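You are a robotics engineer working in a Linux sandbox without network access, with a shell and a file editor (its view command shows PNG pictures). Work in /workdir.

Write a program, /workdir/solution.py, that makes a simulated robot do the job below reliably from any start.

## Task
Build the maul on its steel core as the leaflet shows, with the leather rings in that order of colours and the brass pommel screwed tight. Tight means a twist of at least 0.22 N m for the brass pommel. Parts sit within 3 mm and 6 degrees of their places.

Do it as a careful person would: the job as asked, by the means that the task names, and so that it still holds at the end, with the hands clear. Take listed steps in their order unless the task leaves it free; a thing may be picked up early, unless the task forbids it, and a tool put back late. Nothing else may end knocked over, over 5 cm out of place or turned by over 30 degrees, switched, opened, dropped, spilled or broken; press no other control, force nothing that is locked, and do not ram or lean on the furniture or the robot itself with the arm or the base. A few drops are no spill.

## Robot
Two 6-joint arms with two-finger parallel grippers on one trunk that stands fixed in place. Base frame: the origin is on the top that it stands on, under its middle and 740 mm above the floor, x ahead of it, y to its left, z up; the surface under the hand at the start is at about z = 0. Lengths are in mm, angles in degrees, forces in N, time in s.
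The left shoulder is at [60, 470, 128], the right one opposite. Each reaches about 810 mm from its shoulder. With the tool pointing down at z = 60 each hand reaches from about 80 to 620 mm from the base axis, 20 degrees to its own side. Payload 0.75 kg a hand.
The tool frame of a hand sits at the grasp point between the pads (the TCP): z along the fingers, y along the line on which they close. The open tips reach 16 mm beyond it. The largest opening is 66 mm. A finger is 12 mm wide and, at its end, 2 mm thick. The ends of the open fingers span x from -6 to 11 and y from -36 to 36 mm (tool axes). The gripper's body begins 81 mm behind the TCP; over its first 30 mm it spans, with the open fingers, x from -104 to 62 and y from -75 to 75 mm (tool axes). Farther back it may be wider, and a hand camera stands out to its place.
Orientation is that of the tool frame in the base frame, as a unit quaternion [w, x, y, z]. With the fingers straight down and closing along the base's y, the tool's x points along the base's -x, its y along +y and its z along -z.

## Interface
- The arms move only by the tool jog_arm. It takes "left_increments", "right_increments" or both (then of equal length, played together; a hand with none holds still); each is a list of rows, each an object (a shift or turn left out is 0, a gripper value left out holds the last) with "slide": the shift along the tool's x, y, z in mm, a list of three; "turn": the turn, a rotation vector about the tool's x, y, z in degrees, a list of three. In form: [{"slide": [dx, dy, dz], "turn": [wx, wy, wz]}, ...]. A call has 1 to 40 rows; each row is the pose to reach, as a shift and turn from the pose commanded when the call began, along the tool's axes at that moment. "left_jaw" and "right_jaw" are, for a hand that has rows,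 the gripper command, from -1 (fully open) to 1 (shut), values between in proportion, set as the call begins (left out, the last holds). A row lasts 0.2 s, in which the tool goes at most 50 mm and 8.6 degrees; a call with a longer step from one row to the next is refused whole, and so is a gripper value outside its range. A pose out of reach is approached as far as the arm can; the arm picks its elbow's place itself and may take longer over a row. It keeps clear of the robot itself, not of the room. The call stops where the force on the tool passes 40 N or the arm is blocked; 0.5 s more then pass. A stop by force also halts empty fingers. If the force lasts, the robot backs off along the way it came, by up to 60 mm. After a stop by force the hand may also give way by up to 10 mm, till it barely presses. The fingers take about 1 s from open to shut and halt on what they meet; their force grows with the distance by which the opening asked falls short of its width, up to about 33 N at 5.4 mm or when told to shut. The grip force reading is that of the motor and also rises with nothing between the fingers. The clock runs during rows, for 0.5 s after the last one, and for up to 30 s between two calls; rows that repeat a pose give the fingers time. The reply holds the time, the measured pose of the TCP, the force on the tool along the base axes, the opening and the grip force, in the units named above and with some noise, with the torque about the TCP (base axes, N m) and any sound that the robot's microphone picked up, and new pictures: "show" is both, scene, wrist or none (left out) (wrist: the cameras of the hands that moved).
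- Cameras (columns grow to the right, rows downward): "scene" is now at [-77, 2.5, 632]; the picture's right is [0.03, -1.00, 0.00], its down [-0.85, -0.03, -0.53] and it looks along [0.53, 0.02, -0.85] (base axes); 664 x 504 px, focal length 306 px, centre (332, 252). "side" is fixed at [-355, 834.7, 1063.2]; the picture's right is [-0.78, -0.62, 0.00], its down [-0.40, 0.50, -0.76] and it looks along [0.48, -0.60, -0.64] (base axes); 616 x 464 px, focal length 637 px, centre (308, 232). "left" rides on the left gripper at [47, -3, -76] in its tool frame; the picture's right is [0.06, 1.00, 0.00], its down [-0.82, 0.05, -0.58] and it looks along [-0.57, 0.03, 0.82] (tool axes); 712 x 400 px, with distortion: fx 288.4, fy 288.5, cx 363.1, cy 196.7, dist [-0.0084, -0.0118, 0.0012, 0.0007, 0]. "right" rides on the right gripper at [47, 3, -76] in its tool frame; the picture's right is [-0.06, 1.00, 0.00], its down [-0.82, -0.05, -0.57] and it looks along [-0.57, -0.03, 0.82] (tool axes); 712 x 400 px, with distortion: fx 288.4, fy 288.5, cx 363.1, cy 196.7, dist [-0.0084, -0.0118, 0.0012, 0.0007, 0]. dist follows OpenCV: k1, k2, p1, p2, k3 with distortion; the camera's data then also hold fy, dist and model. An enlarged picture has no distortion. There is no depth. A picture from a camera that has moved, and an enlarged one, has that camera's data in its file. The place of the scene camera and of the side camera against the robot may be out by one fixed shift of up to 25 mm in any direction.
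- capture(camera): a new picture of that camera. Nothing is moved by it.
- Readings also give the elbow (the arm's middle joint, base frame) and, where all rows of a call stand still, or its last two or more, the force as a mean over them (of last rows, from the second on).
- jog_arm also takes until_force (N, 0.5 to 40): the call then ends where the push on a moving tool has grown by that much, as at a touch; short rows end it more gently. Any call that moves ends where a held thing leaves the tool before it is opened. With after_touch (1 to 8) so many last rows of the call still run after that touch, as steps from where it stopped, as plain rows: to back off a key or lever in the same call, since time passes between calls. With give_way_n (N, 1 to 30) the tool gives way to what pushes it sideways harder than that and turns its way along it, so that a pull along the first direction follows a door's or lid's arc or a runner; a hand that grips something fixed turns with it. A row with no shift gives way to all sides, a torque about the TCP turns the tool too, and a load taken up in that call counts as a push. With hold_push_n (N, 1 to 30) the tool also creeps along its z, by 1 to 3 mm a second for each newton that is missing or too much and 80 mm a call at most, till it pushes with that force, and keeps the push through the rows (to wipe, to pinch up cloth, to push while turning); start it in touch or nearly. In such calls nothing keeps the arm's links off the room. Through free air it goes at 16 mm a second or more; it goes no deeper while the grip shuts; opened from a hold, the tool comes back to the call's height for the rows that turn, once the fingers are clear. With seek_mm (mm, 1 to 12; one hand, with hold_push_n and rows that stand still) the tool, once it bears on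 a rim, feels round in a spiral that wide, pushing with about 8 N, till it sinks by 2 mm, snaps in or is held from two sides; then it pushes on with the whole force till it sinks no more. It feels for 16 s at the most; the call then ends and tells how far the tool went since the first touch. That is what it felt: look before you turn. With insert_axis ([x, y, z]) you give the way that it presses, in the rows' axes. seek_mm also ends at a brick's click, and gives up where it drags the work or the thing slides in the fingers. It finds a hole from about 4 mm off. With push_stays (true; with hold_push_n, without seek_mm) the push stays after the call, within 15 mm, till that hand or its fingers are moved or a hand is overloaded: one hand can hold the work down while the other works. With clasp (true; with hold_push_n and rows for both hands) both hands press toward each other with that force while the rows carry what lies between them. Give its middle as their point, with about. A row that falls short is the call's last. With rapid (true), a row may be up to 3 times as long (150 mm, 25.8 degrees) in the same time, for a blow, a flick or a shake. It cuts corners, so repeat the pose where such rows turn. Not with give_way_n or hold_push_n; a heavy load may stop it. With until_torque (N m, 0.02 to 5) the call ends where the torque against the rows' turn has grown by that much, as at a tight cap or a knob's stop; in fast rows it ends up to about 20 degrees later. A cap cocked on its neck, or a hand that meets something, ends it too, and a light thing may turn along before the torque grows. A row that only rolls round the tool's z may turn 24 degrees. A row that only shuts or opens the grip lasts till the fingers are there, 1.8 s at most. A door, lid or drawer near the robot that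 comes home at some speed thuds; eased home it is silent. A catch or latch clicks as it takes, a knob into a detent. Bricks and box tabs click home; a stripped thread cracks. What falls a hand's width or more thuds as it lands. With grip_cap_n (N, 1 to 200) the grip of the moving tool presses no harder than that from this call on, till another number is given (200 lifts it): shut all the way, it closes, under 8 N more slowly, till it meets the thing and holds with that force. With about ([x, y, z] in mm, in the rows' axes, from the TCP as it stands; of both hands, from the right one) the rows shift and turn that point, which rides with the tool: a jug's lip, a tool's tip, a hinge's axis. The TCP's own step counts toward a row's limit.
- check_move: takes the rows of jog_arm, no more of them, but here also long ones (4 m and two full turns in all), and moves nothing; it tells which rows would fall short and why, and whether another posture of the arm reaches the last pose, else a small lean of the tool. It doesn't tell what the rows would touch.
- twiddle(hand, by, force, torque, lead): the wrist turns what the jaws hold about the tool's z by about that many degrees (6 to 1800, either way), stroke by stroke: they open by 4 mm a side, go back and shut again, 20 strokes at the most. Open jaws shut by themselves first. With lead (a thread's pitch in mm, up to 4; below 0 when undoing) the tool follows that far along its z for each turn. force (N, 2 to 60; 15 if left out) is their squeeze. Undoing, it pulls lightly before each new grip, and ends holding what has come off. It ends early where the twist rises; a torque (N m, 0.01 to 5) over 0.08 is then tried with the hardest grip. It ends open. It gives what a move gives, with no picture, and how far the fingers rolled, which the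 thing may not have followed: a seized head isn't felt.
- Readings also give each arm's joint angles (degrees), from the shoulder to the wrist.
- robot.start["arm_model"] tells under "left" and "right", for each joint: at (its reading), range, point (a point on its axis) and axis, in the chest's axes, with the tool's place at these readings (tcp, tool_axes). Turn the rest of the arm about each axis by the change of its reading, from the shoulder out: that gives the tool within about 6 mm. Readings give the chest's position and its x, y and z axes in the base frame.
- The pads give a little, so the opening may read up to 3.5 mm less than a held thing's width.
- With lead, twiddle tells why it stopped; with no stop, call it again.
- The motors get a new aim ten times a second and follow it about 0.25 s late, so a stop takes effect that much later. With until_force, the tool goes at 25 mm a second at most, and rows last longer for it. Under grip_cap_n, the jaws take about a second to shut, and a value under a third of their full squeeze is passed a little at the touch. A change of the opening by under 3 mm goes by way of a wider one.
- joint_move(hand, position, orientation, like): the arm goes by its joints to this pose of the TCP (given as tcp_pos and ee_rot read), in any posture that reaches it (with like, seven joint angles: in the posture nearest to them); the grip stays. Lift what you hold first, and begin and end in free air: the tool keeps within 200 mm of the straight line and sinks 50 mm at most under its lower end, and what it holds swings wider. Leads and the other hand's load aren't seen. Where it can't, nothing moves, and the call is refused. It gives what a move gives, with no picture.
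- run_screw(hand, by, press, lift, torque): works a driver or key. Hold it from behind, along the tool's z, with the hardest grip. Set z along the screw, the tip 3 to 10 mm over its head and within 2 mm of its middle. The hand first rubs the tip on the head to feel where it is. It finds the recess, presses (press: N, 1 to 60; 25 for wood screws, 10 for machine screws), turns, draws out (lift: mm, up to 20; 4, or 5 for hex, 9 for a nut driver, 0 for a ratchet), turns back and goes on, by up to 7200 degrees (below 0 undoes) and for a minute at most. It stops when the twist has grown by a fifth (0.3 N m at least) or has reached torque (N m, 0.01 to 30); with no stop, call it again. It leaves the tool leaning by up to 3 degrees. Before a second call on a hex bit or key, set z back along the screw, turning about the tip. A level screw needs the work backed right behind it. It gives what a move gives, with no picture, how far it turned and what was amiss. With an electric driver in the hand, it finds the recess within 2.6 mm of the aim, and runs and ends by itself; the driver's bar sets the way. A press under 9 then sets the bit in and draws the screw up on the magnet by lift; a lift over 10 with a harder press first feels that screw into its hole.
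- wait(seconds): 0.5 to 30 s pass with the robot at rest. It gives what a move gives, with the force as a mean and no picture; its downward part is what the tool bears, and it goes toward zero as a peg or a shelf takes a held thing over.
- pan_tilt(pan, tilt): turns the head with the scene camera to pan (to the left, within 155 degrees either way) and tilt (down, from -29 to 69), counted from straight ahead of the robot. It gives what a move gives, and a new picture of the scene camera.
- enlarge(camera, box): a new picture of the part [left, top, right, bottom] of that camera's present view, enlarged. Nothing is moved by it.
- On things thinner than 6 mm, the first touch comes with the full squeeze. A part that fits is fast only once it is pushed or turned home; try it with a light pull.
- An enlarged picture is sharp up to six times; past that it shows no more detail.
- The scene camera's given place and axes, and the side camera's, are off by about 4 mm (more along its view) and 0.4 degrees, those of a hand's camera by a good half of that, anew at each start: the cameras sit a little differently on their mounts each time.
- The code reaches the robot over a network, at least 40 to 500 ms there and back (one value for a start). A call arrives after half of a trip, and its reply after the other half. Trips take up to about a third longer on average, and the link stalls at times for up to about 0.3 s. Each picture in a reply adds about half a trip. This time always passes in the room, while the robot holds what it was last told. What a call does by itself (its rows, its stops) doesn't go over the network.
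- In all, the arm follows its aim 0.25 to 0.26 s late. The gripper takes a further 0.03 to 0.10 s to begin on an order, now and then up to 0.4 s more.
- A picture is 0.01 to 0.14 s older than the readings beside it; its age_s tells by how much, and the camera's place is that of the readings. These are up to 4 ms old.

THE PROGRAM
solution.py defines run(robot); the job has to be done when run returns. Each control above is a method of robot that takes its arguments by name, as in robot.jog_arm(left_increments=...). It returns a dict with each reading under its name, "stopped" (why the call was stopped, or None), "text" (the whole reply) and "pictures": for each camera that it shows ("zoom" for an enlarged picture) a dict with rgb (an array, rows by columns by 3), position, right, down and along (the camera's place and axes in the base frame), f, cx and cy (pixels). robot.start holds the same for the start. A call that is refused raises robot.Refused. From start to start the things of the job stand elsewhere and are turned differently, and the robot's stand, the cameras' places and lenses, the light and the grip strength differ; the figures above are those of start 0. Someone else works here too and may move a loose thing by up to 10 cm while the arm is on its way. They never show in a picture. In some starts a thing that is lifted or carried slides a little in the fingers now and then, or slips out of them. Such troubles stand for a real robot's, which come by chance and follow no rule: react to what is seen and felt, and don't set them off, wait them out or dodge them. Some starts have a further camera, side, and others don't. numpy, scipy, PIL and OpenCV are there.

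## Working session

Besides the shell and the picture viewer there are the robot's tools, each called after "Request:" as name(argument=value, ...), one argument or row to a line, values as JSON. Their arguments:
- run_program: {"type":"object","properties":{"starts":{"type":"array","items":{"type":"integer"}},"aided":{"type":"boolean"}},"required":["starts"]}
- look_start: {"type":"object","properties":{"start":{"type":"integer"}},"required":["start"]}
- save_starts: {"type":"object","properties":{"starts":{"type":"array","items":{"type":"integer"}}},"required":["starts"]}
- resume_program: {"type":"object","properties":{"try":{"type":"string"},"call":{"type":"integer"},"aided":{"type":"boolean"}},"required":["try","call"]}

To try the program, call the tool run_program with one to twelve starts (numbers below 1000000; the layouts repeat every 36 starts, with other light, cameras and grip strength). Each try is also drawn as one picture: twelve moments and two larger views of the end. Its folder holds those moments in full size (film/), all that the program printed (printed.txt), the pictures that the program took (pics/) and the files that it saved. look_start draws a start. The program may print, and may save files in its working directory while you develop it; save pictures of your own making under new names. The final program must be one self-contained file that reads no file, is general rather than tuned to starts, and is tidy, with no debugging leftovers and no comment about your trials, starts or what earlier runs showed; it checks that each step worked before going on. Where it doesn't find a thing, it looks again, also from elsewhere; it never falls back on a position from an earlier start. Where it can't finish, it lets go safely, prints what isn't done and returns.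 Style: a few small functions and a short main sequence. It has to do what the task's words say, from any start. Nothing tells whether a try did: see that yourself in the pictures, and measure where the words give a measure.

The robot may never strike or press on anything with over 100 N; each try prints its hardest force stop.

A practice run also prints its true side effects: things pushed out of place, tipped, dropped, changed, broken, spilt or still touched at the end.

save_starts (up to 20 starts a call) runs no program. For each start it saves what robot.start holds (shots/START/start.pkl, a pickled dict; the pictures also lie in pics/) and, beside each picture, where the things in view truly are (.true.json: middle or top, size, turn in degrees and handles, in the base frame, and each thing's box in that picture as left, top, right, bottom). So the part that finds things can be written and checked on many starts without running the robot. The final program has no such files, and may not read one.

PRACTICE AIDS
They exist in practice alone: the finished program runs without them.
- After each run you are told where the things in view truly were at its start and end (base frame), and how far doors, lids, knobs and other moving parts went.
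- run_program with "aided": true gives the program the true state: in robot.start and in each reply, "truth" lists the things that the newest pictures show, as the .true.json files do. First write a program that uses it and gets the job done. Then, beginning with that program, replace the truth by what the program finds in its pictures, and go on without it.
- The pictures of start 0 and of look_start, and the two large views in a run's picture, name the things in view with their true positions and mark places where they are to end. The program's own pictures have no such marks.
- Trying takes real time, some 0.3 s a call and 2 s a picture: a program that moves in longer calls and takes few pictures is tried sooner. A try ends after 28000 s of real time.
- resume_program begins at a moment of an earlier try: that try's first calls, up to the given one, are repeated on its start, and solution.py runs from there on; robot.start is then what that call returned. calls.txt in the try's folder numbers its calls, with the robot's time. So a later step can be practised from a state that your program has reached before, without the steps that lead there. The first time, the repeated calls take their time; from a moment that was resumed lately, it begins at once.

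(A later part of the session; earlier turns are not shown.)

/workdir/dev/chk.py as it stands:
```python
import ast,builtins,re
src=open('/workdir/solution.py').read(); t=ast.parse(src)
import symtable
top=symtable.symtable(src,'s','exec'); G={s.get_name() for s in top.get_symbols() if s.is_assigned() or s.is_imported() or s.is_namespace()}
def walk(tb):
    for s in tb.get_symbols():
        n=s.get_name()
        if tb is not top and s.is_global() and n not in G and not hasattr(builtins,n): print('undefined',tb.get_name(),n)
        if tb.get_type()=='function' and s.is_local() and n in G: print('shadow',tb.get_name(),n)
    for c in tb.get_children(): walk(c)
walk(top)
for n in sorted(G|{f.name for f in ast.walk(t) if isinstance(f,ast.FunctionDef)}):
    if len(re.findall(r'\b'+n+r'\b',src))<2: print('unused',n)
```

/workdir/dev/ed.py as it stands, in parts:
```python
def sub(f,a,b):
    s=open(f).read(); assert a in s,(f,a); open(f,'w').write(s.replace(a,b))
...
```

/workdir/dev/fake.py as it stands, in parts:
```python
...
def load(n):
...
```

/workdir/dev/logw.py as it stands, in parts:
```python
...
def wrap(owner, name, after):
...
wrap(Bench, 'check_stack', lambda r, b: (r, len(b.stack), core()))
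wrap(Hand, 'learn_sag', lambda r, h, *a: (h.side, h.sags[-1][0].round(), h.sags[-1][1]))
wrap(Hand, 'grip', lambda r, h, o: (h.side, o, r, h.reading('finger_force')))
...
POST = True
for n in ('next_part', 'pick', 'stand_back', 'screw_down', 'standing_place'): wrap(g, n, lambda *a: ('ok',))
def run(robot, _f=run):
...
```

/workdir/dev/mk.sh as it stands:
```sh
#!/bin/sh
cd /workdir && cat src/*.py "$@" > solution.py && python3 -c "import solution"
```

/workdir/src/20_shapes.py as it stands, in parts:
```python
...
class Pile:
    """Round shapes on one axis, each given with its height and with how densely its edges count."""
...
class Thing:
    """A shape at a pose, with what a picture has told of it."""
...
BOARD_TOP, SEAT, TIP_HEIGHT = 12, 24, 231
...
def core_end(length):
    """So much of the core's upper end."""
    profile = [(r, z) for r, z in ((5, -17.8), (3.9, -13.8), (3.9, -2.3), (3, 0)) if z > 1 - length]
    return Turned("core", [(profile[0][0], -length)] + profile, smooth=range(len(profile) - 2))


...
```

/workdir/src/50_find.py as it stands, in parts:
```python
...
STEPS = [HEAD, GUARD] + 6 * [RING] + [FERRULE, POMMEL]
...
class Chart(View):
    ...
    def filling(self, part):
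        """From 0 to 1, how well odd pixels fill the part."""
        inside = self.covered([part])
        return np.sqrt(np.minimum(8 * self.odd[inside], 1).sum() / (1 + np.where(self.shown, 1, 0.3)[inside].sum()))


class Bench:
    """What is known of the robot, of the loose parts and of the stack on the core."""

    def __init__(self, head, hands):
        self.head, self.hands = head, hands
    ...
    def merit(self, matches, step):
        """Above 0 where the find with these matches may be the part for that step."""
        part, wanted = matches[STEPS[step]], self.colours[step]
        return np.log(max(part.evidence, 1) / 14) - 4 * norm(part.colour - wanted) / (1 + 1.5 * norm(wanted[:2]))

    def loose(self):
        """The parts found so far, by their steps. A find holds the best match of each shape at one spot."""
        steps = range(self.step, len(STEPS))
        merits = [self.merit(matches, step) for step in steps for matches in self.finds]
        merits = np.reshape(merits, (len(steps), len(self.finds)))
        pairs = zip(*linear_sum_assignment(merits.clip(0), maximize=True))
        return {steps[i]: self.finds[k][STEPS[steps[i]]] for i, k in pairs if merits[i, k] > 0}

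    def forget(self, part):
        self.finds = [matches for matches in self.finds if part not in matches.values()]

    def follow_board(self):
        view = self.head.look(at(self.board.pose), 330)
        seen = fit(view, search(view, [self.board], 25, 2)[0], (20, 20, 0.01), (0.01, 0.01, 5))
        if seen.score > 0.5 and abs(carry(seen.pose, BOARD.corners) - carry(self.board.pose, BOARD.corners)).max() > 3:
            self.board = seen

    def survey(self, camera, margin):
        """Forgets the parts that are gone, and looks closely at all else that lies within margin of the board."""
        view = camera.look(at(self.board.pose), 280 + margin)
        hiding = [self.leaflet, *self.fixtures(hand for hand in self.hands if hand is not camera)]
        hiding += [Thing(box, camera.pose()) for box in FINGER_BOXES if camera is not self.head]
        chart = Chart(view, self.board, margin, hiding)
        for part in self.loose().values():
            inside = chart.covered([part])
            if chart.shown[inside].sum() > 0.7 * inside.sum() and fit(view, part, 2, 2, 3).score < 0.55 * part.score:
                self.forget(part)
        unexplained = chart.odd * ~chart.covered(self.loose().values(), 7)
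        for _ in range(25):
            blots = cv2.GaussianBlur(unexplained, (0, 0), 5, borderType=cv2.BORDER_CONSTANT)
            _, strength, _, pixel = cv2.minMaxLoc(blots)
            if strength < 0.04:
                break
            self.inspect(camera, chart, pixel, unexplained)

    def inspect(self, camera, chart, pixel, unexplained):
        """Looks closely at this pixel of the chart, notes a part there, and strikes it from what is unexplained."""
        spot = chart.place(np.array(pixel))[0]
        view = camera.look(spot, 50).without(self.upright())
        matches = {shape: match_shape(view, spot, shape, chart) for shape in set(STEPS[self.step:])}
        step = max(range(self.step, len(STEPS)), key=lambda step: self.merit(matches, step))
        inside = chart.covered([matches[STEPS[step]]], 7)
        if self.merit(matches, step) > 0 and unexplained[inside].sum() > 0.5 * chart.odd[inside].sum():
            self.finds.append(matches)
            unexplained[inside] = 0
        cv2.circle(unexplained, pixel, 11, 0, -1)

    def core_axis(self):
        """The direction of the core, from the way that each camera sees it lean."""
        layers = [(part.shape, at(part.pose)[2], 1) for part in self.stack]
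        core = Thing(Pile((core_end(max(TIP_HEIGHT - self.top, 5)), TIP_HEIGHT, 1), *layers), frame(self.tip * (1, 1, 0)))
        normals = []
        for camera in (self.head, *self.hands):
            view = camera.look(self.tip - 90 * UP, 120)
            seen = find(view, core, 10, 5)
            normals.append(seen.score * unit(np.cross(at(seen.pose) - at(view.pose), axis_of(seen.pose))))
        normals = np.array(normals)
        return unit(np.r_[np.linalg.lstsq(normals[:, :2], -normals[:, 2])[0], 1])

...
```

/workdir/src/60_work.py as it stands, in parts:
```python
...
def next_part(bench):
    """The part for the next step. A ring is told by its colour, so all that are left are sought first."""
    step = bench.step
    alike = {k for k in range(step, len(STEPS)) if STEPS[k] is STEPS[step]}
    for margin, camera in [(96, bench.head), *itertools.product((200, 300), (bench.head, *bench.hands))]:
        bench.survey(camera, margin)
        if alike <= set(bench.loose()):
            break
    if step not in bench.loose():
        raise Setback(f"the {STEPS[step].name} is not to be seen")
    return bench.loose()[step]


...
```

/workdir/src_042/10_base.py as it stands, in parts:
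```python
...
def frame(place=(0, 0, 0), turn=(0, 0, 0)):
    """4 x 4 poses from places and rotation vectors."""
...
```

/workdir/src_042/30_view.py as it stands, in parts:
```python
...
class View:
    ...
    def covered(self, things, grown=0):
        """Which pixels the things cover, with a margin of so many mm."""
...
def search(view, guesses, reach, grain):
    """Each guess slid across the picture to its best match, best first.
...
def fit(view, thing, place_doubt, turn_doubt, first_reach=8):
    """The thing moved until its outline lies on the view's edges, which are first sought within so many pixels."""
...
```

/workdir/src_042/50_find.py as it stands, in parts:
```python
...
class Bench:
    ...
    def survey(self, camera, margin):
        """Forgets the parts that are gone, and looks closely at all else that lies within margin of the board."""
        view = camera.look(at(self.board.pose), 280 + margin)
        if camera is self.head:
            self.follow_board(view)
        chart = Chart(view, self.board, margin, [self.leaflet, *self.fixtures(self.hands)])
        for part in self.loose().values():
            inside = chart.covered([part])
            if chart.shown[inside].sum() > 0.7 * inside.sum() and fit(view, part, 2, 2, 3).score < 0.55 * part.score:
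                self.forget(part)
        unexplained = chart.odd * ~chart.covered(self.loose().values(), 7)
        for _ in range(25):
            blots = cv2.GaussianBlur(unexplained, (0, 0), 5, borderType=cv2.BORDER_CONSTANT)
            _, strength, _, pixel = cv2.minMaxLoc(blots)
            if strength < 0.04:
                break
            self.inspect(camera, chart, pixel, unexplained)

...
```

View /tmp/m.png

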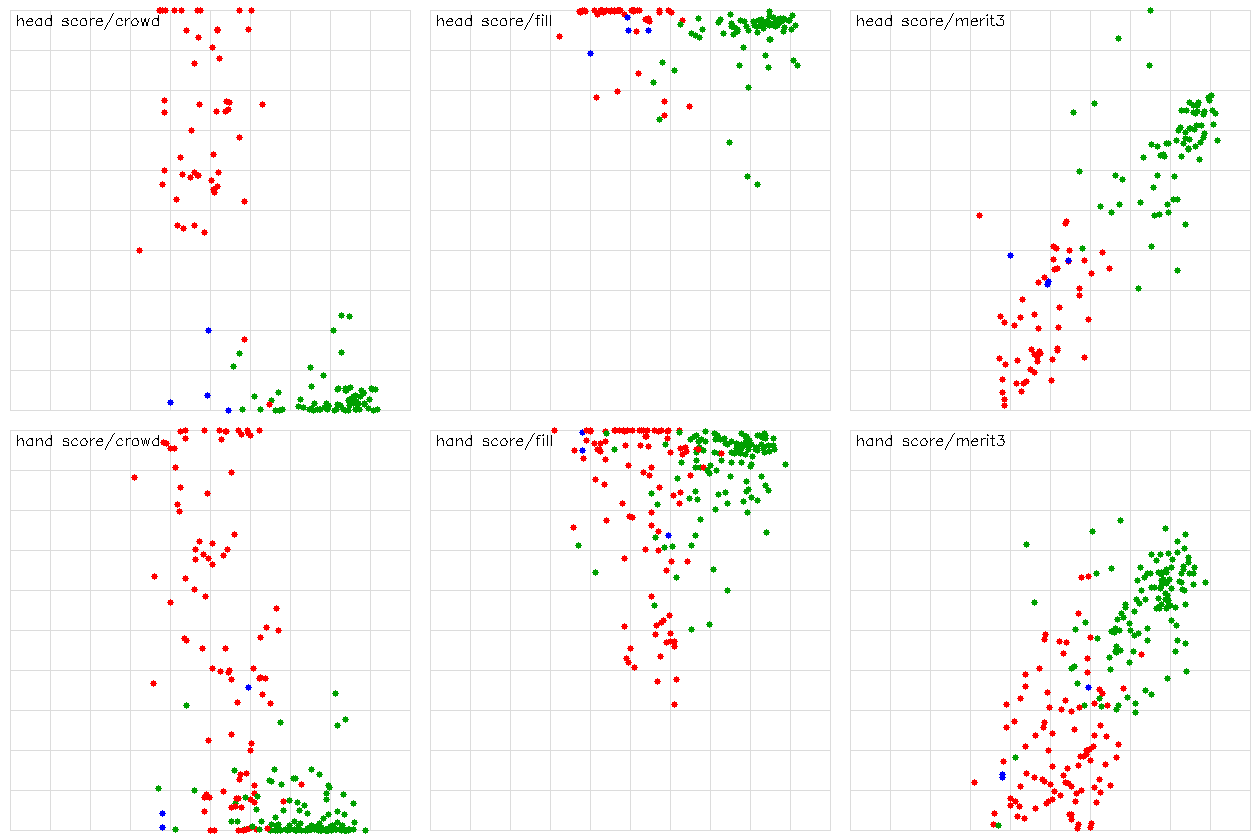

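```bash
cd /workdir && python3 - <<'EOF'
import pickle,numpy as np
np.set_printoptions(precision=0,suppress=True)
R=pickle.load(open('/tmp/a.pkl','rb'))+pickle.load(open('/tmp/b.pkl','rb'))
for r in R:
    ok=r[3] and r[4]
    if (r[1]=='head' and (not ok and r[9]<0.35 or r[2]==0)) or (r[1]!='head' and not ok and r[6]-3*r[9]>0.6): print(r[:3],ok,*[round(float(x),2) for x in r[5:10]],r[10])
for thr in (0.6,0.8,1.0): print(thr,sum(r[1]!='head' and r[3] and r[4] and r[6]-3*r[9]>thr for r in R))
EOF
```

```text
('20', 'head', 0) True 1.13 2.23 0.56 0.82 0.11 [274. 132.  47.]
('20', 'head', 3) False 9.44 0.97 0.5 0.95 0.2 [211. 147.  15.]
('21', 'head', 0) False 22.26 1.46 0.32 0.93 0.4 [375. 339.  30.]
('22', 'head', 3) False 8.59 1.12 0.55 0.95 0.0 [ 488. -200.   18.]
('22', 'head', 0) True 2.73 3.0 0.75 0.99 0.11 [451. 361.  27.]
('23', 'head', 0) True 2.59 3.18 0.85 1.0 0.23 [252. 387.  40.]
('24', 'head', 0) True 0.32 2.3 0.61 0.85 0.03 [325. 126.  47.]
('24', 'left', 4) False 34.25 1.06 0.68 0.91 0.07 [ 271. -238.   29.]
('24', 'right', 6) False 71.4 0.95 0.61 0.47 0.11 [212. 327.  15.]
('27', 'head', 0) True 1.12 2.78 0.67 0.98 0.04 [133. 185.  27.]
('27', 'head', 6) False 71.59 1.12 0.59 0.74 0.18 [385. -18.  29.]
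('27', 'left', 1) False 164.41 0.92 0.5 0.78 0.08 [ 415. -279.   20.]
('27', 'right', 6) False 27.39 1.33 0.53 0.89 0.1 [270. 150.  20.]
('28', 'head', 3) False 5.8 0.94 0.49 0.98 0.04 [ 229. -231.   16.]
('28', 'head', 0) True 2.1 1.79 0.57 0.73 0.14 [440. 208.  47.]
('28', 'head', 3) False 35.78 1.06 0.65 0.76 0.01 [444. 100.  30.]
('28', 'right', 2) False 24.49 1.32 0.73 0.94 0.11 [321. 308.  15.]
('31', 'head', 1) False 7.96 1.16 0.4 0.89 0.02 [190. -53.  11.]
('31', 'head', 0) True 4.83 2.58 0.75 0.67 0.0 [473.  75.  41.]
('31', 'left', 3) False 117.36 0.93 0.64 0.67 0.0 [392. 204.  30.]
0.6 115
0.8 114
1.0 104
```

```bash
cd /workdir && python3 - <<'EOF'
import re,glob,collections,numpy as np
M=collections.defaultdict(list); sur=[]
for f in sorted(glob.glob('runs/04[012]_start*/log.txt')):
    seen={}; mx=0
    for l in open(f):
        m=re.search(r'survey head (\d+) \[.*?\] (\d+) (\{.*\})',l)
        if m:
            d=eval(m[3]); mx=max(mx,int(m[2])-len(d))
            for k,v in d.items(): seen[(k,tuple(v[0]))]=v[2]
    for (k,p),v in seen.items(): M[k].append(v)
    sur.append(mx)
for k in sorted(M): print(k,sorted(M[k]))
print(sur)
EOF
```

```text
0 [2.4, 2.5, 2.5, 2.5, 2.5, 2.6, 2.6, 2.6, 2.6, 2.6, 2.6, 2.7, 2.7, 2.7, 2.7, 2.7, 2.8, 2.8, 2.8, 2.9, 2.9, 2.9, 2.9, 2.9, 2.9, 2.9, 2.9, 2.9, 3.0, 3.0, 3.0, 3.0, 3.0, 3.0]
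1 [1.6, 1.7, 1.7, 1.8, 1.8, 1.8, 1.9, 1.9, 2.0, 2.0, 2.0, 2.1, 2.1, 2.1, 2.1, 2.2, 2.3, 2.3, 2.3, 2.4, 2.4, 2.4, 2.4, 2.5]
2 [1.4, 1.6, 1.7, 1.9, 2.0, 2.0, 2.0, 2.0, 2.0, 2.0, 2.0, 2.0, 2.0, 2.0, 2.1, 2.1, 2.1, 2.1, 2.1, 2.1, 2.1, 2.2, 2.2, 2.2, 2.3]
3 [1.0, 1.0, 1.8, 2.0, 2.0, 2.2, 2.2, 2.2, 2.2, 2.2, 2.2, 2.2, 2.2, 2.2, 2.3, 2.3, 2.3, 2.3, 2.3, 2.3, 2.3, 2.3, 2.4, 2.4]
4 [1.4, 1.4, 1.7, 1.7, 1.8, 1.9, 1.9, 1.9, 2.0, 2.0, 2.0, 2.0, 2.0, 2.0, 2.0, 2.0, 2.0, 2.1, 2.1, 2.1, 2.1, 2.2, 2.2, 2.2]
5 [1.1, 1.1, 1.9, 2.0, 2.0, 2.0, 2.0, 2.1, 2.1, 2.1, 2.1, 2.2, 2.2, 2.2, 2.2, 2.3, 2.3, 2.3, 2.3, 2.3, 2.3, 2.3, 2.4, 2.4]
6 [1.1, 1.1, 1.3, 1.4, 1.4, 1.4, 1.4, 1.4, 1.4, 1.6, 1.6, 1.7, 1.7, 1.8, 1.9, 1.9, 2.0, 2.1, 2.1, 2.1, 2.2, 2.2, 2.2, 2.2]
7 [1.3, 1.4, 1.5, 1.5, 1.6, 1.6, 1.9, 1.9, 1.9, 2.0, 2.0, 2.0, 2.0, 2.0, 2.0, 2.0, 2.1, 2.1, 2.1, 2.1, 2.1, 2.1, 2.2, 2.2]
8 [0.5, 0.8, 1.2, 1.5, 1.5, 1.6, 1.6, 1.6, 1.6, 1.7, 1.7, 1.7, 1.7, 1.7, 1.7, 1.7, 1.8, 1.8, 1.8, 1.8, 1.8, 1.8, 1.8, 1.9, 1.9]
9 [0.7, 0.8, 0.9, 0.9, 0.9, 0.9, 0.9, 0.9, 0.9, 1.0, 1.0, 1.0, 1.0, 1.0, 1.1, 1.1, 1.1, 1.1, 1.2, 1.2, 1.2, 1.3, 1.4, 1.5, 1.5]
[0, 0, 16, 0, 0, 0, 0, 0, 0, 0, 0, 0, 0, 0, 0, 0, 0, 0, 0, 0, 0, 0, 0, 0]
```

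```bash
cd /workdir && python3 - <<'EOF'
exec(open('dev/ed.py').read())
f='src/50_find.py'
sub(f,'''(1 + np.where(self.shown, 1, 0.3)[inside].sum()))
''','''(1 + np.where(self.shown, 1, 0.3)[inside].sum()))

    def stands_out(self, part):
        """Whether the part's outline is too clear, for all that is odd around it, to be a patch of a larger thing."""
        around = self.covered([part], 24) & ~self.covered([part], 8) & self.shown
        return part.score > 1.5 * np.minimum(8 * self.odd[around], 1).sum() / (1 + around.sum())
''')
sub(f,'''        """Forgets the parts that are gone, and looks closely at all else that lies within margin of the board."""
''','''        """Looks closely at all that lies within margin of the board and is not known yet."""
''')
sub(f,'''        for part in self.loose().values():
            inside = chart.covered([part])
            if chart.shown[inside].sum() > 0.7 * inside.sum() and fit(view, part, 2, 2, 3).score < 0.55 * part.score:
                self.forget(part)
        unexplained = chart.odd * ~chart.covered(self.loose().values(), 7)
        for _ in range(25):
''','''        if camera is self.head:
            self.forget_missing(view, chart)
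        unexplained = chart.odd * ~chart.covered(self.loose().values(), 7)
        for _ in range(36):
''')
sub(f,'''    def follow_board(self):
''','''    def forget_missing(self, view, chart):
        for part in self.loose().values():
            inside = chart.covered([part])
            if chart.shown[inside].sum() > 0.7 * inside.sum() and fit(view, part, 2, 2, 3).score < 0.55 * part.score:
                self.forget(part)

    def follow_board(self):
''')
sub(f,'''        inside = chart.covered([matches[STEPS[step]]], 7)
        if self.merit(matches, step) > 0 and unexplained[inside].sum() > 0.5 * chart.odd[inside].sum():
''','''        part, least = matches[STEPS[step]], 0 if camera is self.head else 1.1
        inside = chart.covered([part], 7)
        is_new = unexplained[inside].sum() > 0.5 * chart.odd[inside].sum()
        if is_new and self.merit(matches, step) > least and chart.stands_out(part):
''')
sub('src/60_work.py','''    for margin, camera in [(96, bench.head), *itertools.product((200, 300), (bench.head, *bench.hands))]:
''','''    for camera, margin in zip((bench.head, bench.head, *bench.hands), (96, 200, 200, 200)):
''')
sub(f,'''        core = Thing(Pile((core_end(max(TIP_HEIGHT - self.top, 5)), TIP_HEIGHT, 1), *layers), frame(self.tip * (1, 1, 0)))
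''','''        layers.append((core_end(max(TIP_HEIGHT - self.top, 5)), TIP_HEIGHT, 1))
        core = Thing(Pile(*layers), frame(self.tip * (1, 1, 0)))
''')
EOF
cat dev/ed.py; dev/mk.sh; python3 dev/chk.py
```

```text
def sub(f,a,b):
    s=open(f).read(); assert a in s,(f,a); open(f,'w').write(s.replace(a,b))
def cut(f,a,b,new):
    s=open(f).read(); i=s.index(a); j=s.index(b,i) if b else len(s); open(f,'w').write(s[:i]+new+s[j:])
shadow frame turn
shadow nudge turn
shadow genexpr side
shadow __init__ side
shadow find_board turn
shadow read_leaflet turn
undefined top self
```

```bash
cd /workdir && python3 - <<'EOF'
exec(open('dev/ed.py').read())
sub('dev/logw.py',"wrap(Hand, 'learn_sag'","wrap(Bench, 'core_axis', lambda r, b: (r[:2]*57.3, b.step, core()))\nwrap(Hand, 'learn_sag'")
sub('dev/logw.py',"'standing_place'):","'standing_place', 'right_core'):")
EOF
dev/mk.sh dev/logw.py
```

```text
(no output)
```

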